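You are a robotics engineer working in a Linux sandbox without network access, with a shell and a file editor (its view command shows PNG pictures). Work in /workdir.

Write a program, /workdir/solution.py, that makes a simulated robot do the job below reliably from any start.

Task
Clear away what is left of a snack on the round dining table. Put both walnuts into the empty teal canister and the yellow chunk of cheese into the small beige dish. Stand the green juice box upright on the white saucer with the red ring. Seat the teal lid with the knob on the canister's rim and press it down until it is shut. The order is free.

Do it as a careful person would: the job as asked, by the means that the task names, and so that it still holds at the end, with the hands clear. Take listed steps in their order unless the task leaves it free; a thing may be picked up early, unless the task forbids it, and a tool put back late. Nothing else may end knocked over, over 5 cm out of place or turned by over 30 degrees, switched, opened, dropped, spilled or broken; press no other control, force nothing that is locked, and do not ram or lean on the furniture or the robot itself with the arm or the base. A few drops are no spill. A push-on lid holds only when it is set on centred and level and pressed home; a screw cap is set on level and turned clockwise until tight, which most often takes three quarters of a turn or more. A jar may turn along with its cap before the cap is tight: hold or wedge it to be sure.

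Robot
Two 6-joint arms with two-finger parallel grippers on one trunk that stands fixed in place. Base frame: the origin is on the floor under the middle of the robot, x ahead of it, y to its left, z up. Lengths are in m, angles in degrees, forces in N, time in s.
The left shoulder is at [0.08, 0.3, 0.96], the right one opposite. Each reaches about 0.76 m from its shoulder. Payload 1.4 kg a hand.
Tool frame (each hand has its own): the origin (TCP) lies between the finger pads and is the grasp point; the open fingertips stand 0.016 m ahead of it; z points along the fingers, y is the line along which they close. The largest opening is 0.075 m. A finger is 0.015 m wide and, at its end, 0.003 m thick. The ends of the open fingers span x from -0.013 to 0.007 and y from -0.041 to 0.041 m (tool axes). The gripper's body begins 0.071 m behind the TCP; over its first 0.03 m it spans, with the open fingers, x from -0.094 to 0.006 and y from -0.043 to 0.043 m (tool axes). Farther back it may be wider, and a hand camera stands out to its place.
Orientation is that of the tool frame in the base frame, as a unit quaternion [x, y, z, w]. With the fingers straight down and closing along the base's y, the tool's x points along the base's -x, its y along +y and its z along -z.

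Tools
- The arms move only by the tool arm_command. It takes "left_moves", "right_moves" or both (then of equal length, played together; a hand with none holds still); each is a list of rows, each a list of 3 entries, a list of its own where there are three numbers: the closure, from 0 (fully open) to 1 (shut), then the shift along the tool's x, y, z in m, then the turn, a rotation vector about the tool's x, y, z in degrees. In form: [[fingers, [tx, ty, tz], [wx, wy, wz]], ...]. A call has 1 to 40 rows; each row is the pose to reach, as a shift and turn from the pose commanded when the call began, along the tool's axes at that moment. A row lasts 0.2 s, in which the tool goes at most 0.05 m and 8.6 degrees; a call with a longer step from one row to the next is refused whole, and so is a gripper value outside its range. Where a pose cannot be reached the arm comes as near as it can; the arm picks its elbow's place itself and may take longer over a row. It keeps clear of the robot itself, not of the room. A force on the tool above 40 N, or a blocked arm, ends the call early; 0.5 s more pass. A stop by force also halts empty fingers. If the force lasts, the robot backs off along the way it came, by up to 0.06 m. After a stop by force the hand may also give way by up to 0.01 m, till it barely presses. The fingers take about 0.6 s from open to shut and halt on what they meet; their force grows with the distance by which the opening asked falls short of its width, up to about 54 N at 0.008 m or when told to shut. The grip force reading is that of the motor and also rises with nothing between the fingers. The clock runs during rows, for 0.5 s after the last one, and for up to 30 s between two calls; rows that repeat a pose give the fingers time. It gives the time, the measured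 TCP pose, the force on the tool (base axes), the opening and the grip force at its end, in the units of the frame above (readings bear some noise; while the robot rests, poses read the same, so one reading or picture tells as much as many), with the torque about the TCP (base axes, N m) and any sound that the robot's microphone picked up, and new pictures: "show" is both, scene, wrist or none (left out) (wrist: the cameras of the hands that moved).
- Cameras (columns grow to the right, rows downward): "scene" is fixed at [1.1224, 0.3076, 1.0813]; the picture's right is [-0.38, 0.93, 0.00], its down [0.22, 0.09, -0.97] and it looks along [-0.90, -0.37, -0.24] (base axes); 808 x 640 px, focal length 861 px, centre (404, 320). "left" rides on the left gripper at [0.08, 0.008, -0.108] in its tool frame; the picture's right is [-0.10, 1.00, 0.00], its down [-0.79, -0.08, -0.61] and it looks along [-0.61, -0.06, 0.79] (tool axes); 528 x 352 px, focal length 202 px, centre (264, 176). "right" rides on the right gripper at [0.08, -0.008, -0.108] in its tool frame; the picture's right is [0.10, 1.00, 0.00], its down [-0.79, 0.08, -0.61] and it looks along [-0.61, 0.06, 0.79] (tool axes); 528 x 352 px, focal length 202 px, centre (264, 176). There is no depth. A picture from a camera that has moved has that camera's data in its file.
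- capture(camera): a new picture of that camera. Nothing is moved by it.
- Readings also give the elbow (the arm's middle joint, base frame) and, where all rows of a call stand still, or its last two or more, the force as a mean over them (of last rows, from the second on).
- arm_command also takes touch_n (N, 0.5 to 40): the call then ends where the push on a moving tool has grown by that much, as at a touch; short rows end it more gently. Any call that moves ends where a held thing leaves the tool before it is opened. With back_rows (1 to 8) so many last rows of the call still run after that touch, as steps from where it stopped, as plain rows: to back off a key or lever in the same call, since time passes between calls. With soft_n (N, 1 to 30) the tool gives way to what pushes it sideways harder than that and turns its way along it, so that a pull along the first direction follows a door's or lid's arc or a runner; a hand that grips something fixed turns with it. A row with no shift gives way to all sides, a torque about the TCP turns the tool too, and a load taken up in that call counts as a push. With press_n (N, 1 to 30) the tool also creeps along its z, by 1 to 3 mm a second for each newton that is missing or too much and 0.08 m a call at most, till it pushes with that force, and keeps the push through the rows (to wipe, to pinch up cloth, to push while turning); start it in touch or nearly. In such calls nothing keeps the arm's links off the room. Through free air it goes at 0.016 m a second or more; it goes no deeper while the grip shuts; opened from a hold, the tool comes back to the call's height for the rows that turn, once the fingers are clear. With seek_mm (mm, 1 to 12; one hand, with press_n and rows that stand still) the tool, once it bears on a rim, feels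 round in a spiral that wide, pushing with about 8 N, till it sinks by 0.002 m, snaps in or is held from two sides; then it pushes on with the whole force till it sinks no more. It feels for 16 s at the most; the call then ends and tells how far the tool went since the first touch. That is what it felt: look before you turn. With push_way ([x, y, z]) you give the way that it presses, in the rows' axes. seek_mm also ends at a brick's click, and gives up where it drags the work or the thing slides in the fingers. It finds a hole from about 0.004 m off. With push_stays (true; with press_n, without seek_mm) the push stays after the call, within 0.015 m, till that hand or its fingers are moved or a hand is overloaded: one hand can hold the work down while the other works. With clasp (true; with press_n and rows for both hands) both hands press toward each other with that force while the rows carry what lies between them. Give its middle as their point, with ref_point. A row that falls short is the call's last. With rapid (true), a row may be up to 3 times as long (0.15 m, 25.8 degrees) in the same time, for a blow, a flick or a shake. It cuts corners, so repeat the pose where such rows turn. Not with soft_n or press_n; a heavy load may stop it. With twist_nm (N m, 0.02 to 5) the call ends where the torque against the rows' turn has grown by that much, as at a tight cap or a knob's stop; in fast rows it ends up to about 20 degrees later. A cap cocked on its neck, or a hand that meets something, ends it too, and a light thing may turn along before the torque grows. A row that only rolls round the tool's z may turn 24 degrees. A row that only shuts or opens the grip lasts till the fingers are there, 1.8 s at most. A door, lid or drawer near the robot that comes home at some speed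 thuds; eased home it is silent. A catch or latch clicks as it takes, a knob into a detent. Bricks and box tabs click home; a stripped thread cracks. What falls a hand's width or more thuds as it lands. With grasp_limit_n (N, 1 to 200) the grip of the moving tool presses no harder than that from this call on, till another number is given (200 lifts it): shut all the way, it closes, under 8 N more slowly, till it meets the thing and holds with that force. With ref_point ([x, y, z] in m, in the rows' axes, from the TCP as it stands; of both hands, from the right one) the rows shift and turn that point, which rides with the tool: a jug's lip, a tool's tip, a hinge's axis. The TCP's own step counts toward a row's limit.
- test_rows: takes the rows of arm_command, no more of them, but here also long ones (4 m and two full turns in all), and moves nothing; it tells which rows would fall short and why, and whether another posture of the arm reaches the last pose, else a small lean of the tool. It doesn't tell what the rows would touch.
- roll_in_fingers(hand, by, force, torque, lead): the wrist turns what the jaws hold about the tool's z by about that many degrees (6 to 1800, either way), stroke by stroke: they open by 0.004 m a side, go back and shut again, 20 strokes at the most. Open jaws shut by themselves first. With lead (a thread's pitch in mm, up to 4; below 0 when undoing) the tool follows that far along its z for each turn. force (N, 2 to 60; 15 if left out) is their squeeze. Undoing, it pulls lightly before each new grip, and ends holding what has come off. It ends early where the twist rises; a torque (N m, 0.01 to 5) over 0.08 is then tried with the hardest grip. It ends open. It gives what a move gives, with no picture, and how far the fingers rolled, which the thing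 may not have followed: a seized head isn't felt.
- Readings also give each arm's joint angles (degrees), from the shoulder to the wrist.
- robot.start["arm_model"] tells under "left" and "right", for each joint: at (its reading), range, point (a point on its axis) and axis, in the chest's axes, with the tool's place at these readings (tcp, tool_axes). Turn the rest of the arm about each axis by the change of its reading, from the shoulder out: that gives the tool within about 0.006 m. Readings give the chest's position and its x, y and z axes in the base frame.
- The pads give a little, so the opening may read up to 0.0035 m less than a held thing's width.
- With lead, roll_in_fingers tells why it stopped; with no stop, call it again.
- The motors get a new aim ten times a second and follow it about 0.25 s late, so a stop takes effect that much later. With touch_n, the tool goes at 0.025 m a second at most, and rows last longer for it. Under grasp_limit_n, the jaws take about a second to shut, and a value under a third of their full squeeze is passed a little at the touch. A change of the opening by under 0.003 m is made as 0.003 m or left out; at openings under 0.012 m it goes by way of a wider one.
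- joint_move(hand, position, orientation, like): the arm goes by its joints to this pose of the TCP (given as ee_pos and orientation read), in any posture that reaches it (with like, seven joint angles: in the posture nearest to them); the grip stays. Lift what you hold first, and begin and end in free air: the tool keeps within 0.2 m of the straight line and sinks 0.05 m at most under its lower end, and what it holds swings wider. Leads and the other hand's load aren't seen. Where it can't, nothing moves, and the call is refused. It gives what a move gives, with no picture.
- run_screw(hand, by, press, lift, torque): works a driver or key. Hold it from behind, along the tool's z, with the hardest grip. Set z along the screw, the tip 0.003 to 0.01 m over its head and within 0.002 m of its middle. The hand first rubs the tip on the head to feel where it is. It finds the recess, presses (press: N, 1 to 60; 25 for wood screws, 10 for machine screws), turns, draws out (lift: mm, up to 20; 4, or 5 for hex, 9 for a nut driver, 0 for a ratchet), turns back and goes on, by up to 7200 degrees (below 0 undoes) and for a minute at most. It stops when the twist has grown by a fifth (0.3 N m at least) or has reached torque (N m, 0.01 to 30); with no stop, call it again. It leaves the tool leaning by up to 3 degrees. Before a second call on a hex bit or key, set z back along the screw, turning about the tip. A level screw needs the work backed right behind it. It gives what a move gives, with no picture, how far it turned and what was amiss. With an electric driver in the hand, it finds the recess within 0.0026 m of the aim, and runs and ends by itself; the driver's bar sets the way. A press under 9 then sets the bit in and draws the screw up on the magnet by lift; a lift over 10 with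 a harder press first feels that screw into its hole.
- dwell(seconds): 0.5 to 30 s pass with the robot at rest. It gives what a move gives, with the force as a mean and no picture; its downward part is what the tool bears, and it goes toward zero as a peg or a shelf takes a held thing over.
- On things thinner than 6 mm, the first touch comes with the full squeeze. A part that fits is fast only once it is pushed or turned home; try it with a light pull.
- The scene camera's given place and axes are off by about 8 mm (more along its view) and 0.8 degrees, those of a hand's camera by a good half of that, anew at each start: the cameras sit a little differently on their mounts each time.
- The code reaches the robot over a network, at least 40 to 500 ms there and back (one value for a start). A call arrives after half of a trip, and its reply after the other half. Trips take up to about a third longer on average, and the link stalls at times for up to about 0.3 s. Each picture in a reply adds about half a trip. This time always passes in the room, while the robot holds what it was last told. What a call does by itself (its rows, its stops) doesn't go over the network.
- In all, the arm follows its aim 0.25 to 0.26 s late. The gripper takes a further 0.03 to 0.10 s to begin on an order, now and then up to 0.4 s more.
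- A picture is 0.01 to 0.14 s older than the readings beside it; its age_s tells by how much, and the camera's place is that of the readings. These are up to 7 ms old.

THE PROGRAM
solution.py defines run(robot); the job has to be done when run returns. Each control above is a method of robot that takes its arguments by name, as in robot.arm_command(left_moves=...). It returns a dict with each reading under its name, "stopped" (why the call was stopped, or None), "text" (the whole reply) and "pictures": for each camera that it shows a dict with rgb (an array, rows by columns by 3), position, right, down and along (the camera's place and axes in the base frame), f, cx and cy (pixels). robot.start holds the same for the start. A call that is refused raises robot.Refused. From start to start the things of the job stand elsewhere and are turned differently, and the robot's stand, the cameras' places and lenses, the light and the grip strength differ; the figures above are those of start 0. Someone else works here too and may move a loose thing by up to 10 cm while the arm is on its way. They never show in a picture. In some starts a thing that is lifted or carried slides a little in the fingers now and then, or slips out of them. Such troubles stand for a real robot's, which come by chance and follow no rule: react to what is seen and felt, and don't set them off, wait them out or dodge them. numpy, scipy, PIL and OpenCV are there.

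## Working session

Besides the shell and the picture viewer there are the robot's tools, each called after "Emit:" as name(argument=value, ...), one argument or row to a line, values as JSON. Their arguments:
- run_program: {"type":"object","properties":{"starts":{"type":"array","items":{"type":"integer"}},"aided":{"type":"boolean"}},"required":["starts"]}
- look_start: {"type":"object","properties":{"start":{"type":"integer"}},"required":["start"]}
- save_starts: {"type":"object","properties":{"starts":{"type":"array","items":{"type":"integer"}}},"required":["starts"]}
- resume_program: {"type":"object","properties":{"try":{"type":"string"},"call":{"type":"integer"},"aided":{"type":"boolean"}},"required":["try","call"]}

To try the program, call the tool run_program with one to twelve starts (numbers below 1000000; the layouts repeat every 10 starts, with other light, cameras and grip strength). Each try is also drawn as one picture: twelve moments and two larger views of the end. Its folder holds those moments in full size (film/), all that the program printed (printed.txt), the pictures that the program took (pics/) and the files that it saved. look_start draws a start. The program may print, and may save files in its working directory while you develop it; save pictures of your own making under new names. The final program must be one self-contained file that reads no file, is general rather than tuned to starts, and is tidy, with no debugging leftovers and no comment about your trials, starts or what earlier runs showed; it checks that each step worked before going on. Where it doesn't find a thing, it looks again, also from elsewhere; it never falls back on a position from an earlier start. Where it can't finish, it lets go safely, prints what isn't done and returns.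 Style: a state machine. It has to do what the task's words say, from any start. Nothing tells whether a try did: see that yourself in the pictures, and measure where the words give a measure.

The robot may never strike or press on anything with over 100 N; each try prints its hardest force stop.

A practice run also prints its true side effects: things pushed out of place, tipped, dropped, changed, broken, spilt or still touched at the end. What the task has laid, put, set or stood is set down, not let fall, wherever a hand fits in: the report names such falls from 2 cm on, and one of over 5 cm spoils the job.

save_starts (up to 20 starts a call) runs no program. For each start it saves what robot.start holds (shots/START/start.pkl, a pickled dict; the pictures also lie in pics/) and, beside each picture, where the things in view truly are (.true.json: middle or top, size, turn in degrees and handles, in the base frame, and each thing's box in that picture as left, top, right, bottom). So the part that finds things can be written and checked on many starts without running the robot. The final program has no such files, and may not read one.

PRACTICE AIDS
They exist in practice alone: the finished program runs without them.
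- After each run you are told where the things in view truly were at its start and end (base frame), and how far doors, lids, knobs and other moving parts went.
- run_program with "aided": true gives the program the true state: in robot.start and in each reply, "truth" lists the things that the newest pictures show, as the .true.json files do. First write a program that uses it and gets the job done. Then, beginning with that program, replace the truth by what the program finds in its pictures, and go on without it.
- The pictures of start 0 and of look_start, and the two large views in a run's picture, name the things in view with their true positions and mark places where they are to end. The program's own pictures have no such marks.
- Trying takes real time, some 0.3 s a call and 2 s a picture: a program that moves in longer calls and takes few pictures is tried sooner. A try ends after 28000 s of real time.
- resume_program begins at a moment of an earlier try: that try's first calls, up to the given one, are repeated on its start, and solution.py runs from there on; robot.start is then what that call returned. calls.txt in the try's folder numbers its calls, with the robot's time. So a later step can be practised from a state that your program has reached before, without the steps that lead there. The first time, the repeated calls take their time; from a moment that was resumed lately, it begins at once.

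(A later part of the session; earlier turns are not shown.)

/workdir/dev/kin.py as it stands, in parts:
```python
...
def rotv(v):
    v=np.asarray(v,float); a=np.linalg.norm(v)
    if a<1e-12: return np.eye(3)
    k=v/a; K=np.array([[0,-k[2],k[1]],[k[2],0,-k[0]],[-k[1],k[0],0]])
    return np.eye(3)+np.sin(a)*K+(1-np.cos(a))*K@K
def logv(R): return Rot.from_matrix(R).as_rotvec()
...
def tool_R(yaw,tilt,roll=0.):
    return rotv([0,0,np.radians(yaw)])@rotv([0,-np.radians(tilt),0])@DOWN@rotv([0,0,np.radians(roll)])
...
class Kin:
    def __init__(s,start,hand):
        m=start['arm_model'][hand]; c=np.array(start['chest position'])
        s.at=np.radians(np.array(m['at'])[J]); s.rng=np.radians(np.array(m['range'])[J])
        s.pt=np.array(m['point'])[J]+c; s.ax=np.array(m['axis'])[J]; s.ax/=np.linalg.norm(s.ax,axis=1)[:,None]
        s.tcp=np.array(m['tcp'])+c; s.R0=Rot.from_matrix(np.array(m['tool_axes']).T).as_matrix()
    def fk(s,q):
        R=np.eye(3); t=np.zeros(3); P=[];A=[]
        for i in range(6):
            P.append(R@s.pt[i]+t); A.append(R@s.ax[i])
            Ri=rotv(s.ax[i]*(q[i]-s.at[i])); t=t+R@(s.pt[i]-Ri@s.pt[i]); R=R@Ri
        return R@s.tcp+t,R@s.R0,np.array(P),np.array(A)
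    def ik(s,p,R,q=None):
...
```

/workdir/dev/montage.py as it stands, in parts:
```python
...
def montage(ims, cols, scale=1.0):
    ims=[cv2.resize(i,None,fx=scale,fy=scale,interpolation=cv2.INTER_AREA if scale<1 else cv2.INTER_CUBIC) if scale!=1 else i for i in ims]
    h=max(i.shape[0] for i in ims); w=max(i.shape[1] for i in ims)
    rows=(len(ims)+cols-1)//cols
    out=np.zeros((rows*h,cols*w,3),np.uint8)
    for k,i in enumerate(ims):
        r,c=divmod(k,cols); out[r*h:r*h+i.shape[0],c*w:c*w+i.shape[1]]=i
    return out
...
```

```bash
cd /workdir; cat > dev/fitlib.py <<'EOF'
import cv2,numpy as np
from scipy.ndimage import map_coordinates
from kin import *
TZ=0.74
def ring(r,z,n=48,ry=None):
    a=np.linspace(0,2*np.pi,n,endpoint=False); return np.c_[r*np.cos(a),(ry or r)*np.sin(a),np.full(n,z)]
def lathe(prof,n=48): return np.vstack([ring(r,z,n) for r,z in prof])
def sphere(n=200):
    i=np.arange(n)+.5; z=1-2*i/n; a=i*2.399963; r=np.sqrt(1-z*z); return np.c_[r*np.cos(a),r*np.sin(a),z]
def rbox(size,r):
    s=sphere(200); return s*r+np.sign(s)*(np.array(size)/2-r)+[0,0,size[2]/2]
SH={'table':ring(0.492,0,180),'saucer':ring(0.068,0.0175,64),'dish':ring(0.036,0.030,48,0.034),
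 'canister':lathe([(0.050,0),(0.053,0.003),(0.053,0.135)],64),
 'lid':lathe([(0.056,0),(0.056,0.012),(0.052,0.017),(0.03,0.021)],64),
 'walnut':sphere(400)*[0.0193,0.0158,0.0143]+[0,0,0.0143],'cheese':rbox([0.034,0.030,0.041],0.005)}
CL={'table':'table','saucer':'pale','dish':'pale','canister':'teal','lid':'teal','walnut':'nut','cheese':'yellow'}
NAMES={'nut dish':'dish','cheese chunk':'cheese'}
class View:
    def __init__(s,pic):
        s.rgb=pic['rgb'].astype(np.float32); s.f=pic['f']; s.c=np.array([pic['cx'],pic['cy']])-0.5
        s.C0=np.array(pic['position']); s.R0=Rot.from_matrix(np.c_[pic['right'],pic['down'],pic['along']]).as_matrix(); s.C=s.C0.copy(); s.R=s.R0.copy()
        im=cv2.GaussianBlur(s.rgb,(0,0),0.8)
        lg=np.log(np.median(im[295:330,200:330].reshape(-1,3),0)+3)
        L=np.log(im+3)-lg; u=L[...,0]-L[...,1]; v=L[...,2]-L[...,1]; l=L[...,1]; s.u,s.v,s.l=u,v,l
        m={}
        m['teal']=(u<-0.25)&(v>0.4*u)
        m['green']=(u<-0.15)&(v<=0.4*u)&(v<-0.15)
        m['yellow']=(v<-0.3)&(u>-0.1)&(u<-0.36*v)&(l>0.4)
        m['nut']=(v<-0.28)&(u>=-0.36*v)&(u<-1.0*v)
        m['pale']=(l>0.55)&(np.abs(u)<0.16)&(v>-0.3)
        m['table']=(u>0.17)&(u>=-1.3*v)&(l<0.6)
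        m['grey']=(np.abs(u)<0.1)&(np.abs(v)<0.1)&(l<0.5)
        s.m=m; s.block=np.zeros(u.shape,bool)
    def proj(s,P):
        X=(P-s.C)@s.R; return s.f*X[:,:2]/np.maximum(X[:,2:],1e-3)+s.c,X[:,2]
def outline(view,P,step=3.):
    uv,z=view.proj(P); ok=z>0.03
    if ok.sum()<3: return np.zeros((0,3)),np.zeros((0,2)),np.zeros((0,2))
    idx=np.flatnonzero(ok)[cv2.convexHull(uv[ok].astype(np.float32),returnPoints=False).ravel()]
    a=idx; b=np.roll(idx,-1); d=uv[b]-uv[a]; ln=np.linalg.norm(d,axis=1)+1e-9
    cum=np.r_[0,np.cumsum(ln)]; t=np.arange(0,cum[-1],step); k=np.searchsorted(cum,t,'right')-1; w=(t-cum[k])/ln[k]
    w=w*z[a[k]]/(w*z[a[k]]+(1-w)*z[b[k]])
    X=P[a[k]]*(1-w[:,None])+P[b[k]]*w[:,None]; n=np.c_[d[k,1],-d[k,0]]/ln[k,None]
    p,_=view.proj(X); H,W=view.u.shape
    ins=(p[:,0]>3)&(p[:,0]<W-4)&(p[:,1]>3)&(p[:,1]<H-4)
    return X[ins],p[ins],n[ins]
def edges(view,p,n,cls,w):
    t=np.arange(-w-3,w+3.01,0.5); xy=p[:,None]+t[None,:,None]*n[:,None]
    X=xy[...,0].astype(np.float32); Y=xy[...,1].astype(np.float32)
    g=lambda im,b=cv2.BORDER_REPLICATE: cv2.remap(im,X,Y,cv2.INTER_LINEAR,borderMode=b)
    M=g(view.m[cls].astype(np.float32)); B=1-g((~view.block).astype(np.float32),cv2.BORDER_CONSTANT); C=g(view.rgb)
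    ks=np.arange(6,len(t)-6); 
    sc=np.stack([M[:,k-6:k-1].mean(1)-M[:,k+2:k+7].mean(1)+0.2*(M[:,k-2:k].mean(1)-M[:,k+1:k+3].mean(1)) for k in ks],1)
    k=ks[np.argmax(sc-0.15*np.abs(t[ks])/w,1)]; i=np.arange(len(p)); best=sc[i,k-6]
    win=k[:,None]+np.arange(-6,7); Cw=C[i[:,None],win]; Bw=B[i[:,None],win].max(1)
    d=Cw[:,1:4].mean(1)-Cw[:,-4:-1].mean(1); y=np.einsum('nkc,nc->nk',Cw,d)
    gr=np.maximum(y[:,:-1]-y[:,1:],0); gr=np.maximum(gr-0.4*gr.max(1,keepdims=True),0)
    off=(gr*(np.arange(12)-5.5)).sum(1)/(gr.sum(1)+1e-9)*0.5
    return p+(t[k]+off)[:,None]*n,(best>0.75)&(Bw<0.1)
def truth_objs(truth):
    O=[]
    for t in truth:
        n=NAMES.get(t['name'],t['name'])
        if n=='lid' and t['size'][0]<0.05: continue
        if n in SH: O.append((n,np.array([t['centre'][0],t['centre'][1],TZ]),np.radians(t['yaw'])))
        if n=='lid' and t['centre'][2]<0.77: O.append(('table',np.array([t['centre'][0]+0.172,t['centre'][1]-0.3695,TZ]),0))
    return O
def place(o): return SH[o[0]]@rotv([0,0,o[2]]).T+o[1]
def collect(view,O,w):
    out=[]
    for o in O:
        X,p,n=outline(view,place(o),8. if o[0]=='table' else 3.)
        if len(X)==0: continue
        e,ok=edges(view,p,n,CL[o[0]],w); out.append((o,X[ok],e[ok],n[ok]))
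    return out
def fitcam(view,O,ws=(24,16,10,6,4,3,3)):
    for w in ws:
        D=collect(view,O,w)
        if not D: return None
        X,e,n=[np.vstack([d[i] for d in D]) for i in (1,2,3)]
        if len(X)<20: return None
        for it in range(4):
            p,z=view.proj(X); r=((p-e)*n).sum(1); Xc=(X-view.C)@view.R
            gc=view.f*np.c_[n/z[:,None],-(n*Xc[:,:2]).sum(1)/z**2]; gw=gc@view.R.T
            Jm=np.c_[-gw,np.cross(gw,X-view.C)]; s=max(0.5,w/6); wt=1/(1+(r/s)**2)**(1 if w>4 else 2)/s**2
            pr=np.r_[np.full(3,1/0.01**2),np.full(3,1/0.08**2)]; cur=np.r_[view.C-view.C0,logv(view.R@view.R0.T)]
            Hm=(Jm*wt[:,None]).T@Jm+np.diag(pr); d=-np.linalg.solve(Hm,Jm.T@(wt*r)+pr*cur)
            view.C=view.C+d[:3]; view.R=rotv(d[3:])@view.R
    view.cov=np.linalg.inv(Hm); view.D=D; view.res=r
    return np.median(np.abs(r)),len(r)
def draw(view,O,k=1):
    im=cv2.resize(view.rgb.astype(np.uint8)[...,::-1],None,fx=k,fy=k,interpolation=cv2.INTER_CUBIC).copy()
    for o in O:
        for q in outline(view,place(o),2.)[1]: cv2.circle(im,tuple(np.round((q+.5)*k-.5).astype(int)),0,(0,255,0),-1)
    for d in getattr(view,'D',[]):
        for q in d[2]: cv2.circle(im,tuple(np.round((q+.5)*k-.5).astype(int)),0,(0,0,255),-1)
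    return im
EOF
cat > dev/an1.py <<'EOF'
import sys,pickle; sys.path.insert(0,'dev')
from fitlib import *; from montage import montage
np.set_printoptions(precision=1,suppress=True,linewidth=200)
L=pickle.load(open(sys.argv[1]+'/log.pkl','rb')); O=truth_objs(L[0]['truth'])
ims=[];out=[]
for h in ('left','right'):
    cs=[c for c in L[1:-1] if c['cmd'][0]==h]; vs=[View(c['pictures'][h]) for c in cs]
    blk=cv2.dilate((np.mean([v.m['grey'] for v in vs],0)>0.7).astype(np.uint8),np.ones((5,5)))>0
    for c,v in zip(cs,vs):
        v.block=blk; r=fitcam(v,O)
        if r is None: continue
        m=c['move']; Rm=Rot.from_quat(m[h+'_orientation']).as_matrix()
        sd=np.sqrt(np.diag(v.cov))
        print(h[0],'%.2f %3d'%r,'dC tool',Rm.T@(v.C-v.C0)*1e3,'dR tool',np.degrees(Rm.T@logv(v.R@v.R0.T)),'sd %.1f %.2f'%(sd[:3].max()*1e3,np.degrees(sd[3:].max())),np.array(m[h+'_joint angles'])[J])
        ims.append(draw(v,O,2)); out.append(dict(h=h,m=m,C=v.C,R=v.R,C0=v.C0,R0=v.R0,cov=v.cov,r=r,cmd=c['cmd']))
pickle.dump((L[0]['arm_model'],out),open(sys.argv[1]+'/fit.pkl','wb'))
cv2.imwrite('dev/m2.png',montage([ims[i] for i in (4,9,22,30)],2))
EOF
python3 dev/an1.py runs/002_start0
```

```text
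l 0.32 167 dC tool [4.  1.  1.9] dR tool [ 2.2  0.4 -0.5] sd 0.8 0.13 [-7.9 24.9 76.9 71.4 93.8 32.5]
l 0.35 117 dC tool [ 3.7  1.1 -3.3] dR tool [ 1.7 -0.3  2. ] sd 0.8 0.14 [ 32.2  37.4  54.6  61.8 111.2  36.9]
l 0.34 218 dC tool [-2.8 -0.4 -1.9] dR tool [-0.4 -0.7  2.6] sd 0.3 0.05 [ 11.   26.6  76.4  53.9  65.3 -43.8]
l 0.40 247 dC tool [ 1.7 -1.9 -1.2] dR tool [ 1.2 -0.5  1.9] sd 0.4 0.06 [39.5 46.4 33.4 80.9 95.9 17. ]
l 0.39 368 dC tool [-3.4  0.9 -2. ] dR tool [ 0.  -0.2  1.7] sd 0.5 0.07 [ -3.2  18.   81.1  57.4  73.6 -33.3]
l 0.32 211 dC tool [-3.6 -1.1 -0.6] dR tool [-0.6 -0.7  2.6] sd 0.4 0.07 [ 16.4  17.8  78.8  65.1  69.6 -45.6]
l 0.29 206 dC tool [-4.5 -2.  -7.1] dR tool [1.2 0.5 1.6] sd 0.7 0.09 [ -0.2  -7.7 102.1  73.1  96.2  26.4]
l 0.28 158 dC tool [ 1.3 -3.7 -1.4] dR tool [ 0.9 -0.5  2.1] sd 0.6 0.08 [50.2 25.7 69.1 57.1 96.1 12.1]
l 0.20 231 dC tool [ 2.2 -1.9 -3.1] dR tool [ 1.3 -0.4  1.9] sd 0.3 0.06 [ 43.9   9.1  93.3  46.3 102.6  20. ]
l 0.25 290 dC tool [-8.5  1.9 -2.6] dR tool [0.9 0.1 1.7] sd 0.6 0.10 [ 29.4   1.2  93.6  67.3  84.7 -17.4]
l 0.24 266 dC tool [-7.  -1.2 -4.4] dR tool [1.5 0.7 1.7] sd 0.6 0.08 [ 23.2 -22.9 114.5  60.9 103.1  24. ]
l 0.21 178 dC tool [-0.5 -2.  -0.9] dR tool [-0.6 -0.7  1.9] sd 0.6 0.09 [ 27.5  40.4  42.6  75.1  72.2 -38. ]
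l 0.21 166 dC tool [-8.1  0.1 -5.2] dR tool [0.6 0.1 1.7] sd 1.3 0.18 [  4.7  -4.1 111.5  65.7  87.1 -20.8]
l 0.14 160 dC tool [-1.9  1.3  0.2] dR tool [ 0.6 -0.6  2. ] sd 0.6 0.09 [ 40.1  32.3  58.3  67.   80.8 -21.3]
l 0.31 198 dC tool [-5.4  4.1  0.3] dR tool [1.4 0.4 1.6] sd 0.5 0.07 [22.6 26.4 65.3 61.6 91.5  2.6]
l 0.28 270 dC tool [-3.9 -1.5 -4. ] dR tool [1.2 0.9 1.7] sd 0.4 0.06 [18.6 21.5 81.8 73.  92.7 36.1]
l 0.21 235 dC tool [ 1.8 -3.9 -0.8] dR tool [ 0.9 -0.5  1.8] sd 0.4 0.05 [48.3 25.  76.2 56.7 96.5 16.4]
l 0.27 284 dC tool [-5.9  0.5 -2.5] dR tool [1.3 0.3 1.6] sd 0.7 0.13 [37.1  9.2 92.7 64.7 91.6  6.5]
l 0.46 351 dC tool [1.1 3.6 2.9] dR tool [ 0.7 -1.   1.5] sd 0.5 0.07 [  1.   26.6  63.9  77.2  85.1 -22.6]
l 0.28 285 dC tool [-1.   3.1  0. ] dR tool [ 1.8 -0.1  1.4] sd 0.5 0.08 [21.8  0.3 94.6 59.8 98.3 17.2]
l 0.29 234 dC tool [-6.5  3.7 -3.3] dR tool [ 0.2 -0.1  1.5] sd 0.5 0.07 [ 31.3   0.1 106.4  62.5  79.2 -45.8]
l 0.30 174 dC tool [-2.9  6.   2.7] dR tool [ 0.9 -0.3  2.1] sd 1.0 0.12 [ 29.1  47.9  36.1  72.5  72.6 -36.5]
r 0.43 314 dC tool [-11.1   5.5  -3.6] dR tool [ 1.2  4.7 -0.1] sd 0.6 0.07 [ -8.4  11.1  87.1  68.3  82.7 -28.2]
r 0.31 254 dC tool [-3.9 -4.1  3.1] dR tool [ 3.3  2.2 -0.8] sd 0.5 0.08 [ 34.5   0.8  97.1  50.5 102.7  19.7]
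r 0.57 264 dC tool [-11.8  -0.2  -3.5] dR tool [-0.2  4.7 -0.1] sd 0.5 0.07 [-12.3   3.6 101.5  60.5  76.5 -44.9]
r 0.17 207 dC tool [-3.7  0.8 -0.2] dR tool [1.5 4.2 0.2] sd 0.8 0.12 [ 24.2  19.2  75.9  57.   79.  -20.4]
r 0.57 233 dC tool [-16.4   4.3  -6.2] dR tool [ 0.7  5.4 -0. ] sd 0.9 0.13 [-10.8  -9.1 109.1  67.6  80.1 -37. ]
r 0.35 293 dC tool [-10.2   6.   -4.1] dR tool [ 2.2  3.8 -0.1] sd 0.9 0.12 [-7.2  8.  99.7 71.1 89.8 -9.9]
r 0.24 201 dC tool [-3.  -0.4  2.1] dR tool [-0.8  4.4  1.5] sd 1.0 0.12 [ 15.9  -2.  106.7  60.5  60.8 -60.5]
r 0.22 248 dC tool [-5.1 -3.6 -2.4] dR tool [2.1 4.1 0.1] sd 0.6 0.09 [ 39.6  15.4  91.   67.9  87.8 -18.6]
r 0.20 247 dC tool [-1.8 -2.8 -1.4] dR tool [0.8 4.4 0.3] sd 0.5 0.10 [ 36.3  15.7  91.5  56.   78.2 -33.7]
r 0.23 120 dC tool [2.1 3.8 3.3] dR tool [ 3.6  0.8 -0.7] sd 0.4 0.08 [  2.4   7.1  99.3  52.3 108.1  38.4]
r 0.23 185 dC tool [-0.2 -4.5  0. ] dR tool [0.2 4.2 0. ] sd 0.7 0.11 [ 37.5   9.5  93.8  67.9  81.7 -45.5]
r 0.22 182 dC tool [0.1 8.9 1.9] dR tool [ 3.6  1.4 -0. ] sd 0.8 0.10 [-11.1   4.   96.2  80.1  89.6  23.7]
r 0.28 265 dC tool [-7.1  1.8 -1.8] dR tool [1.  4.6 0.6] sd 0.4 0.06 [  1.7  37.7  44.1  77.9  79.5 -26.3]
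r 0.21 227 dC tool [ 11.5 -11.3  -7. ] dR tool [-2.7  2.6  0.7] sd 0.9 0.21 [ 49.8  31.9  68.7  68.3  72.3 -56.6]
r 0.32 253 dC tool [-7.1  0.3 -0.9] dR tool [2.5 3.9 0.1] sd 0.6 0.09 [22.6 11.4 88.2 68.9 88.  -9.5]
r 0.25 362 dC tool [-5.6  2.6 -0.5] dR tool [ 3.4  2.6 -0.5] sd 0.5 0.07 [19.5 17.9 78.1 72.8 92.6 13.8]
r 0.33 310 dC tool [-5.8  5.1 -0.7] dR tool [ 4.3  1.1 -0.4] sd 0.5 0.07 [ 15.2   6.4 104.3  71.2  89.3  27.6]
r 0.30 354 dC tool [-6.2  2.1 -0. ] dR tool [3.5 2.5 0. ] sd 0.5 0.08 [19.3 15.  78.8 79.5 91.  12.6]
r 0.29 253 dC tool [-8.6  2.  -2.7] dR tool [0.3 5.  0.9] sd 0.6 0.07 [  2.1  31.8  68.9  58.2  70.9 -40.2]
r 0.30 368 dC tool [-10.    1.2  -1.3] dR tool [ 3.7  3.  -0.5] sd 0.4 0.08 [ 18.7   0.6 106.7  59.6  93.7  14.9]
r 0.25 258 dC tool [-4.5 -1.2  1.7] dR tool [ 3.4  2.3 -0.5] sd 0.3 0.06 [23.5 15.4 84.9 54.8 98.4 18.1]
r 0.29 206 dC tool [-3.4  6.7  1.1] dR tool [ 3.   2.3 -0.2] sd 0.7 0.11 [-5.5 15.3 84.8 78.  90.7  8.6]
```

View /workdir/dev/m2.png

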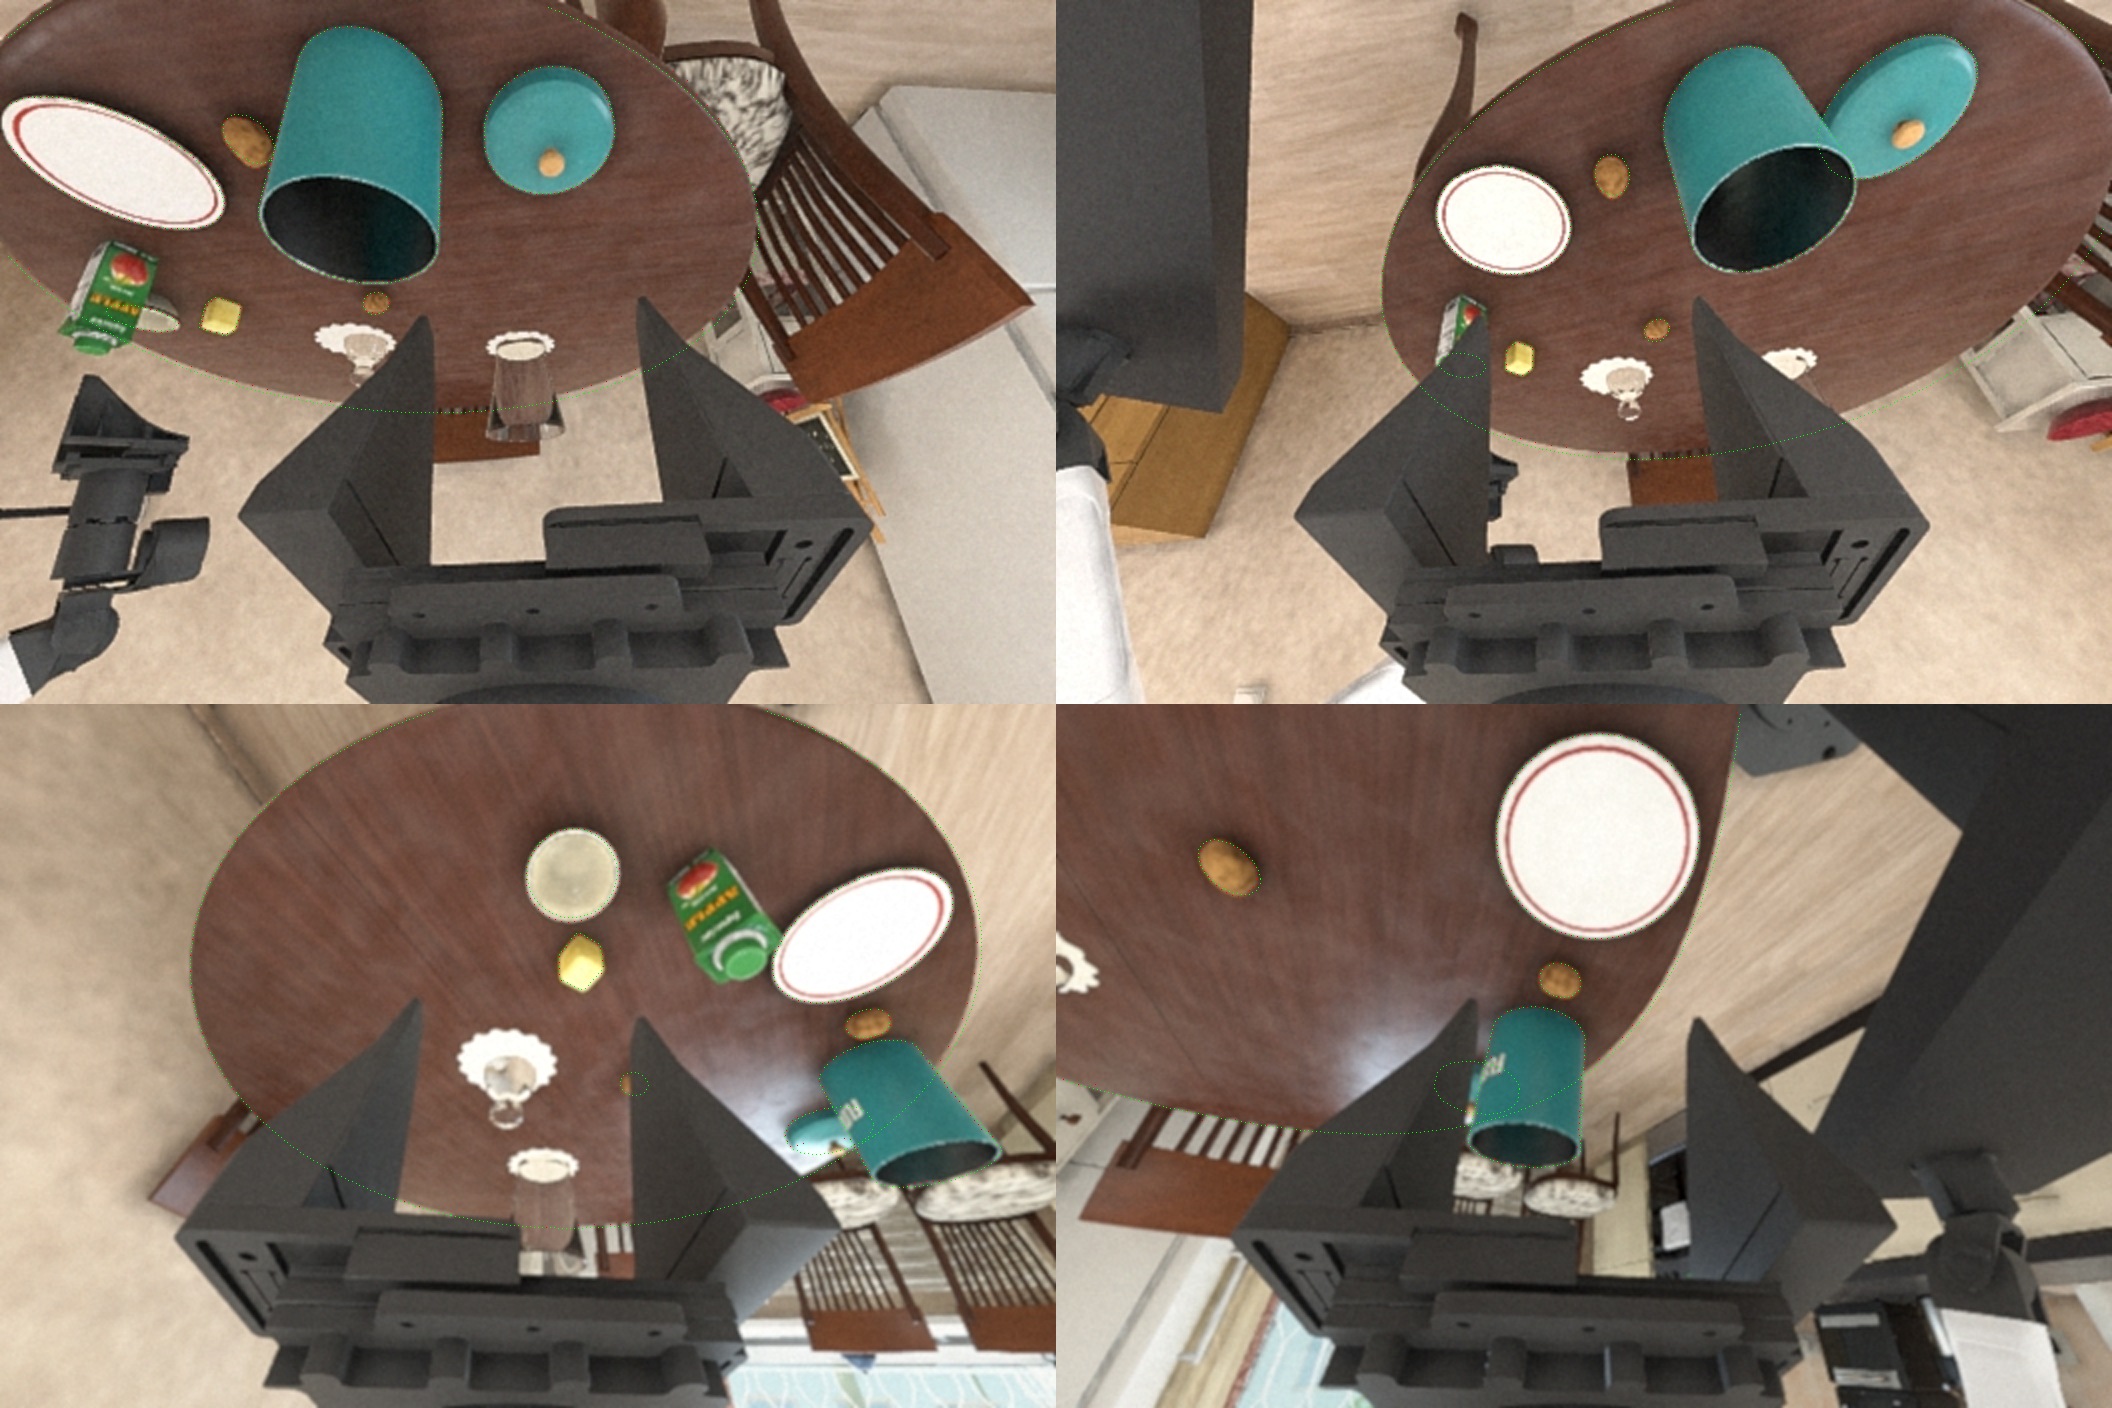

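```bash
cd /workdir; cat > dev/an2.py <<'EOF'
import sys,pickle; sys.path.insert(0,'dev')
from kin import *
np.set_printoptions(precision=2,suppress=True,linewidth=200)
am,out=pickle.load(open(sys.argv[1]+'/fit.pkl','rb')); st={'arm_model':am,'chest position':[0,0,0.96]}
def grav(k,q):
    p,R,P,A=k.fk(q)
    ms=[(1,(P[1]+P[2])/2,1.24),(2,(P[2]+P[3])/2,0.85),(3,P[3],0.46),(4,P[4],0.35),(5,P[5]*0.6+p*0.4,0.6)]
    return np.array([sum(m*np.cross(c-P[j],[0,0,-9.81])@A[j] for i,c,m in ms if i>=j) for j in range(6)])
for h in ('left','right'):
    k=Kin(st,h); D=[o for o in out if o['h']==h]
    def design(o,mode):
        q=np.radians(np.array(o['m'][h+'_joint angles'])[J]); p,R,P,A=k.fk(q); C=o['C0']
        Jq=np.vstack([np.cross(A,C-P).T,A.T]); M=np.zeros((6,6)); M[:3,:3]=R; M[3:,3:]=R
        cols=[Jq,M]; sd=[np.full(6,0.05),np.r_[[0.004]*3,[0.008]*3]]
        if 'g' in mode: cols.append((Jq*grav(k,q))[:,1:]); sd.append(np.full(5,0.02))
        if 's' in mode: cols.append(Jq*(q-k.at)); sd.append(np.full(6,0.03))
        if 'b' in mode: cols.append(Jq*np.sign(o['cmd'][3]-q)); sd.append(np.full(6,0.01))
        if 'B' in mode:
            M=np.eye(6); M[:3,3:]=np.cross(np.eye(3),C-P[0]).T; cols.append(M); sd.append(np.r_[[0.005]*3,[0.01]*3])
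        if 'l' in mode:
            d=np.diff(P,axis=0)[1:3]; cols.append(np.vstack([(d/np.linalg.norm(d,axis=1)[:,None]).T,np.zeros((3,2))])); sd.append(np.full(2,0.005))
        return np.hstack(cols),np.concatenate(sd)
    for mode in ('','g','s','b','B','gb','gs','gsbB'):
        X=[design(o,mode)[0] for o in D]; sd=design(D[0],mode)[1]
        y=[np.r_[o['C']-o['C0'],logv(o['R']@o['R0'].T)] for o in D]
        W=[np.linalg.inv(o['cov']*4+np.diag([0.0005**2]*3+[0.001**2]*3)) for o in D]; w=np.ones(len(D))
        for it in range(8):
            H=np.diag(1/sd**2)+sum(a*x.T@ww@x for a,x,ww in zip(w,X,W)); th=np.linalg.solve(H,sum(a*x.T@ww@yy for a,x,ww,yy in zip(w,X,W,y)))
            r=np.array([yy-x@th for x,yy in zip(X,y)]); c=np.array([rr@ww@rr for rr,ww in zip(r,W)]); w=1/(1+c/20)
        # error of a point 0.2 m along the camera's axis
        pe=np.array([rr[:3]+np.cross(rr[3:],o['R'][:,2]*0.25) for rr,o in zip(r,D)])
        print(h[0],mode.ljust(5),'chi %.1f'%np.median(c),'pos',np.median(np.abs(r[:,:3]),0)*1.48e3,'rot',np.degrees(np.median(np.abs(r[:,3:]),0))*1.48,'pt',np.median(np.abs(pe),0)*1.48e3)
        if mode in('','gb','gsbB'): print('     dq',np.degrees(th[:6]),'mount',th[6:9]*1e3,np.degrees(th[9:12]),'rest',np.degrees(th[12:]))
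EOF
python3 dev/an2.py runs/002_start0
```

```text
l       chi 32.9 pos [4.58 2.3  2.63] rot [0.26 0.82 0.34] pt [3.16 1.99 1.6 ]
     dq [ 0.02  0.25 -0.21 -1.08 -0.93 -1.58] mount [ 1.53 -2.8  -4.69] [0.03 0.65 0.13] rest []
l g     chi 32.6 pos [4.9  1.9  2.82] rot [0.25 0.82 0.36] pt [3.36 1.57 1.56]
l s     chi 27.5 pos [4.41 2.26 2.99] rot [0.25 0.86 0.16] pt [3.09 1.01 1.77]
l b     chi 30.1 pos [4.29 2.09 2.9 ] rot [0.27 0.83 0.29] pt [3.21 1.9  1.33]
l B     chi 21.0 pos [3.59 2.46 3.35] rot [0.31 0.68 0.32] pt [2.32 1.74 0.98]
l gb    chi 29.3 pos [4.63 1.83 2.95] rot [0.29 0.8  0.29] pt [3.24 1.71 1.7 ]
     dq [-0.06 -0.12  0.16 -0.96 -1.   -1.62] mount [ 0.98 -2.92 -3.69] [-0.01  0.55  0.13] rest [ 0.03 -0.05  0.06  1.46  0.02 -0.06 -0.05 -0.03 -0.01 -0.02 -0.  ]
l gs    chi 25.7 pos [3.8  2.33 2.95] rot [0.23 0.81 0.15] pt [2.74 1.25 1.74]
l gsbB  chi 20.5 pos [2.68 1.39 2.77] rot [0.21 0.68 0.16] pt [1.91 0.92 1.4 ]
     dq [-0.25  3.03 -1.72 -0.1  -1.04 -1.73] mount [-1.82 -1.53 -3.36] [0.15 0.61 0.08] rest [-0.25  0.16 -1.13 -0.44  0.06  0.17  0.64 -0.92 -1.31 -1.1   0.05 -0.07  0.    0.01  0.   -0.02 -0.05 -0.25 -0.   -0.19 -0.18 -0.94  0.01]
r       chi 71.2 pos [3.17 5.36 2.39] rot [0.16 0.3  0.24] pt [2.4  4.65 2.06]
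     dq [ 0.56  2.02 -1.38  2.08  2.93  0.34] mount [-4.7   0.5  -1.56] [0.   0.66 0.01] rest []
r g     chi 44.4 pos [2.52 4.96 2.09] rot [0.21 0.31 0.25] pt [1.38 4.5  2.13]
r s     chi 32.3 pos [1.83 3.38 2.39] rot [0.2  0.33 0.47] pt [1.06 2.84 1.99]
r b     chi 55.2 pos [2.38 5.08 1.94] rot [0.18 0.35 0.18] pt [1.79 3.82 1.32]
r B     chi 17.2 pos [1.91 1.71 1.88] rot [0.23 0.41 0.28] pt [1.12 1.62 1.75]
r gb    chi 42.5 pos [2.24 5.01 1.8 ] rot [0.19 0.43 0.18] pt [1.82 3.99 1.41]
     dq [ 0.71  3.34 -2.08  2.5   2.96  0.53] mount [-2.2 -0.5  0.9] [-0.09  0.77  0.02] rest [-0.13 -0.11  0.89  0.72 -0.04 -0.17 -0.16 -0.1  -0.    0.16 -0.1 ]
r gs    chi 32.5 pos [1.78 3.42 2.17] rot [0.2  0.32 0.48] pt [1.01 3.   2.1 ]
r gsbB  chi 11.6 pos [1.89 1.61 2.01] rot [0.23 0.26 0.2 ] pt [1.09 1.41 1.58]
     dq [0.52 0.91 1.67 2.59 2.73 0.38] mount [-2.48 -0.63  1.97] [-0.    0.22  0.02] rest [-0.19 -0.16  0.78 -0.03 -0.1   0.07  1.08 -0.48 -0.24 -0.84  0.12 -0.13 -0.06 -0.06 -0.06 -0.04 -0.01  0.78  0.29 -0.07 -0.2  -0.2   0.02]
```

```bash
cd /workdir; cat > dev/an3.py <<'EOF'
import sys,pickle; sys.path.insert(0,'dev')
from fitlib import *; import fitlib
np.set_printoptions(precision=2,suppress=True,linewidth=200)
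L=pickle.load(open(sys.argv[1]+'/log.pkl','rb')); O=truth_objs(L[0]['truth'])
V=[]
for h in ('left','right'):
    cs=[c for c in L[1:-1] if c['cmd'][0]==h]; vs=[View(c['pictures'][h]) for c in cs]
    blk=cv2.dilate((np.mean([v.m['grey'] for v in vs],0)>0.7).astype(np.uint8),np.ones((5,5)))>0
    for c,v in zip(cs,vs):
        v.block=blk; v.h=h; v.rec=c
        if fitcam(v,O): V.append(v)
no=len(O); NP=6
tot=np.zeros(no*NP+8)
for rep in range(6):
    N=len(V)*6+no*NP+8; H=np.zeros((N,N)); g=np.zeros(N); rs={}
    for vi,v in enumerate(V):
        for o,X,e,n in collect(v,O,3):
            if len(X)==0: continue
            oi=[i for i in range(no) if O[i] is o][0]
            p,z=v.proj(X); r=((p-e)*n).sum(1); Xc=(X-v.C)@v.R
            gw=v.f*np.c_[n/z[:,None],-(n*Xc[:,:2]).sum(1)/z**2]@v.R.T
            d=(X-o[1])@rotv([0,0,o[2]]); gl=gw@rotv([0,0,o[2]])
            hi=0 if v.h=='left' else 4; pc=(p-v.c); r2=(pc**2).sum(1)/v.f**2
            Jm=np.c_[-gw,np.cross(gw,X-v.C),gw[:,:2],gl[:,0]*d[:,0],gl[:,1]*d[:,1],gl[:,2]*(d[:,2] if o[0]!='table' else 1),np.ones(len(X)),(pc*n).sum(1),(pc*n).sum(1)*r2,n]
            ix=np.r_[vi*6+np.arange(6),len(V)*6+oi*NP+np.arange(NP),len(V)*6+no*NP+hi+np.arange(4)]
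            r=r+tot[oi*NP+5]+(pc*n).sum(1)*r2*tot[no*NP+hi+1]
            wt=1/(1+(r/0.6)**2)**2/0.3**2
            H[np.ix_(ix,ix)]+=(Jm*wt[:,None]).T@Jm; g[ix]+=Jm.T@(wt*r); rs.setdefault(oi,[]).extend(r)
    sd=np.r_[np.tile([0.01]*3+[0.1]*3,len(V)),np.concatenate([[0.01,0.01,0.02,0.02,0.01,0.3] if o[0]=='table' else [0.0003,0.0003]+([0.0005]*3 if o[0]=='canister' else [0.03,0.03,0.1])+[0.3] for o in O]),[0.02,0.02,0.001,0.001]*2]
    cur=np.r_[np.zeros(len(V)*6),tot]; d=-np.linalg.solve(H+np.diag(1/sd**2),g+cur/sd**2); cov=np.linalg.inv(H+np.diag(1/sd**2))
    for vi,v in enumerate(V):
        v.C=v.C+d[vi*6:vi*6+3]; v.R=rotv(d[vi*6+3:vi*6+6])@v.R; hi=0 if v.h=='left' else 4
        v.f*=1+d[len(V)*6+no*NP+hi]; v.cov=cov[vi*6:vi*6+6,vi*6:vi*6+6]
    ds=d[len(V)*6:]; tot+=ds; done=set()
    for oi,o in enumerate(O):
        a=ds[oi*NP:oi*NP+NP]; o[1][:2]+=a[:2]
        if o[0] not in done:
            done.add(o[0]); SH[o[0]]=SH[o[0]]*(1+np.r_[a[2:4],a[4] if o[0]!='table' else 0])+[0,0,a[4] if o[0]=='table' else 0]
for oi,o in enumerate(O): print(o[0].ljust(9),'dxy',tot[oi*NP:oi*NP+2]*1e3,'size',np.ptp(SH[o[0]],axis=0)*1e3,'ztop %.1f'%(SH[o[0]][:,2].max()*1e3),'bias %.2f'%tot[oi*NP+5],'res %.2f'%(1.48*np.median(np.abs(rs[oi]))),len(rs[oi]))
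print('f,k',tot[-8:]*100)
pickle.dump((L[0]['arm_model'],[dict(h=v.h,m=v.rec['move'],C=v.C,R=v.R,C0=v.C0,R0=v.R0,cov=v.cov,cmd=v.rec['cmd']) for v in V]),open(sys.argv[1]+'/fit.pkl','wb'))
EOF
python3 dev/an3.py runs/002_start0; python3 dev/an2.py runs/002_start0
```

```text
walnut    dxy [-0.26 -0.59] size [39.62 31.14 31.38] ztop 31.4 bias -0.15 res 0.33 731
canister  dxy [-0.32  0.52] size [106.13 106.08 134.49] ztop 134.5 bias 0.04 res 0.27 2001
walnut    dxy [0.61 0.39] size [39.62 31.14 31.38] ztop 31.4 bias -0.58 res 0.52 702
cheese    dxy [ 0.26 -0.35] size [33.56 31.49 41.38] ztop 41.4 bias -0.13 res 0.26 812
dish      dxy [-0.32 -0.71] size [72.52 72.41  0.  ] ztop 30.9 bias 0.30 res 0.20 802
saucer    dxy [-0.33  0.22] size [135.82 135.76   0.  ] ztop 16.2 bias 0.52 res 0.15 2770
lid       dxy [0.36 0.54] size [111.52 111.46  26.35] ztop 26.4 bias -0.33 res 0.33 863
table     dxy [ 3.29 -1.24] size [992.33 989.6    0.  ] ztop -6.8 bias 0.26 res 0.38 2100
f,k [-0.2  -0.06 -0.    0.   -0.3  -0.2   0.    0.  ]
l       chi 18.3 pos [1.51 2.6  1.  ] rot [0.24 0.16 0.16] pt [1.25 2.37 1.21]
     dq [ 0.16 -0.09 -0.19 -0.95 -0.67 -1.47] mount [ 1.61 -3.06 -2.84] [0.01 0.78 0.15] rest []
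l g     chi 10.7 pos [1.27 2.13 1.01] rot [0.19 0.18 0.14] pt [0.99 2.02 1.1 ]
l s     chi 10.8 pos [0.89 1.6  1.26] rot [0.19 0.17 0.12] pt [0.81 1.46 1.06]
l b     chi 13.9 pos [1.21 1.95 0.95] rot [0.19 0.19 0.2 ] pt [0.93 2.15 0.92]
l B     chi 5.6 pos [0.9  1.25 0.76] rot [0.11 0.06 0.19] pt [0.85 0.86 0.77]
l gb    chi 12.9 pos [1.16 1.81 1.03] rot [0.17 0.21 0.19] pt [0.76 1.7  1.02]
     dq [ 0.09 -0.89 -1.79 -0.7  -0.72 -1.51] mount [ 0.54 -3.2  -0.85] [-0.03  0.66  0.14] rest [ 0.06  0.36  0.    1.62  0.03 -0.08  0.05  0.01 -0.   -0.04  0.01]
l gs    chi 10.5 pos [0.91 1.6  1.23] rot [0.19 0.16 0.12] pt [0.75 1.49 0.94]
l gsbB  chi 3.1 pos [0.54 0.73 0.8 ] rot [0.06 0.11 0.08] pt [0.6  0.71 0.58]
     dq [-0.3   0.99 -1.04 -0.91 -1.05 -1.72] mount [-1.   -1.36 -0.59] [0.2  0.68 0.08] rest [-0.08  0.17 -0.2  -0.13  0.04  0.15  0.61 -0.22 -0.48 -0.68 -0.02 -0.07 -0.02  0.    0.   -0.03 -0.01 -0.26 -0.03  0.06  0.27 -0.56  0.01]
r       chi 56.0 pos [1.67 6.29 1.45] rot [0.09 0.1  0.2 ] pt [1.81 6.09 1.46]
     dq [ 0.5   1.95 -1.23  1.99  2.94  0.21] mount [-6.37 -1.03 -1.78] [-0.29  0.88  0.05] rest []
r g     chi 52.8 pos [1.41 6.38 1.26] rot [0.12 0.13 0.19] pt [1.55 6.23 1.08]
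r s     chi 32.9 pos [1.19 3.35 1.23] rot [0.1  0.13 0.44] pt [0.77 3.1  1.21]
r b     chi 36.1 pos [1.46 5.41 1.25] rot [0.08 0.13 0.17] pt [1.68 4.91 1.45]
r B     chi 8.1 pos [0.62 1.27 0.67] rot [0.13 0.15 0.2 ] pt [0.54 1.06 0.83]
r gb    chi 39.5 pos [1.42 5.25 1.19] rot [0.12 0.11 0.16] pt [1.57 4.99 1.04]
     dq [ 0.45  2.55 -2.52  2.4   2.86  0.2 ] mount [-5.16 -0.77 -0.19] [-0.23  0.84  0.04] rest [-0.06  0.12  0.25  1.1   0.01 -0.17 -0.04  0.02  0.02  0.01 -0.07]
r gs    chi 31.5 pos [1.28 3.7  1.09] rot [0.1  0.13 0.43] pt [0.9  3.33 1.1 ]
r gsbB  chi 3.3 pos [0.58 0.66 0.51] rot [0.09 0.13 0.09] pt [0.51 0.59 0.5 ]
     dq [ 0.63  0.21 -0.47  3.59  2.82  0.41] mount [-4.04 -0.63  2.69] [-0.08  0.46  0.04] rest [-0.09  0.1   0.19  0.07 -0.02  0.2   0.81 -0.19 -0.31 -0.75  0.11 -0.12  0.01  0.02 -0.03 -0.04 -0.04  0.8   0.15 -0.21  0.02  0.01  0.03]
```

```bash
cd /workdir
cat > dev/explore2.py <<'EOF'
import pickle
def run(robot):
    rng=np.random.default_rng(2); log=[robot.start]
    for hand,sg in (('left',1),('right',-1)):
        k=Kin(robot.start,hand)
        robot.arm_command(**{hand+'_moves':[[0,[0,0,-0.04*i],[0,0,0]] for i in (1,2)]})
        p=np.array([0.45,sg*0.2,0.95]); R=tool_R(-sg*15,20); q,e=k.ik(p,R)
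        r=robot.joint_move(hand=hand,position=p.tolist(),orientation=Rot.from_matrix(R).as_quat().tolist())
        log.append(dict(h=hand,q=q,r=r,n=0))
        p0,R0=p.copy(),R.copy()
        for i in range(45):
            sc=[1,1,0.1,0.03,0.3][i%5]
            pt=p+sc*(p0-p+rng.uniform(-0.05,0.05,3)*[1,1,0.5]); Rt=rotv(sc*(logv(R0@R.T)+rng.uniform(-0.15,0.15,3)))@R
            n=int(rng.choice([3,6])) if sc==1 else int(rng.choice([1,2]))
            rows=[[0,(R.T@(pt-p)*j/n).tolist(),(np.degrees(logv(R.T@Rt))*j/n).tolist()] for j in range(1,n+1)]
            try: r=robot.arm_command(**{hand+'_moves':rows})
            except robot.Refused as ex: print(ex); continue
            if r['stopped']: print(r['stopped'])
            p,R=pt,Rt; q,e=k.ik(p,R,q)
            d=dict(h=hand,q=q,r=r,n=n,e=e)
            if i%3==0: d['r2']=robot.dwell(seconds=1.0)
            log.append(d)
        robot.joint_move(hand=hand,position=[0.28,sg*0.48,1.0],orientation=Rot.from_matrix(tool_R(sg*40,0)).as_quat().tolist())
    pickle.dump(log,open('log.pkl','wb'))
EOF
cat dev/kin.py dev/explore2.py > solution.py
```

```text
(no output)
```

Emit:
run_program(
  starts=[1],
  aided=true,
)

```text
start 1: the program ran to its end; ended at 159 s after 126 calls; force stops 0; side effects: none; picture: runs/006_start1/film.png
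truly, at the start (base frame, m): walnut middle [0.377, 0.122, 0.755], turned 51.0 degrees; canister middle [0.57, 0.154, 0.807], turned 51.0 degrees; walnut middle [0.598, 0.028, 0.754], turned -54.0 degrees; cheese chunk middle [0.469, -0.381, 0.76], turned -115.0 degrees; nut dish middle [0.416, -0.302, 0.755], turned -92.0 degrees; juice box middle [0.411, -0.149, 0.799], turned -50.0 degrees; saucer middle [0.475, -0.02, 0.749], turned 115.0 degrees; lid middle [0.411, -0.149, 0.856], turned -50.0 degrees; lid middle [0.628, 0.281, 0.762], turned -45.0 degrees; starched lace doily middle [0.723, -0.21, 0.741], turned -53.0 degrees; crystal paperweight middle [0.736, -0.2, 0.782], turned -52.0 degrees
truly, at the end (base frame, m): walnut middle [0.377, 0.122, 0.755], turned 51.0 degrees; canister middle [0.57, 0.154, 0.807], turned 51.0 degrees; walnut middle [0.598, 0.028, 0.754], turned -54.0 degrees; cheese chunk middle [0.469, -0.381, 0.76], turned -115.0 degrees; nut dish middle [0.416, -0.302, 0.755], turned -92.0 degrees; juice box middle [0.411, -0.149, 0.799], turned -50.0 degrees; saucer middle [0.475, -0.02, 0.749], turned 115.0 degrees; lid middle [0.411, -0.149, 0.856], turned -50.0 degrees
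```

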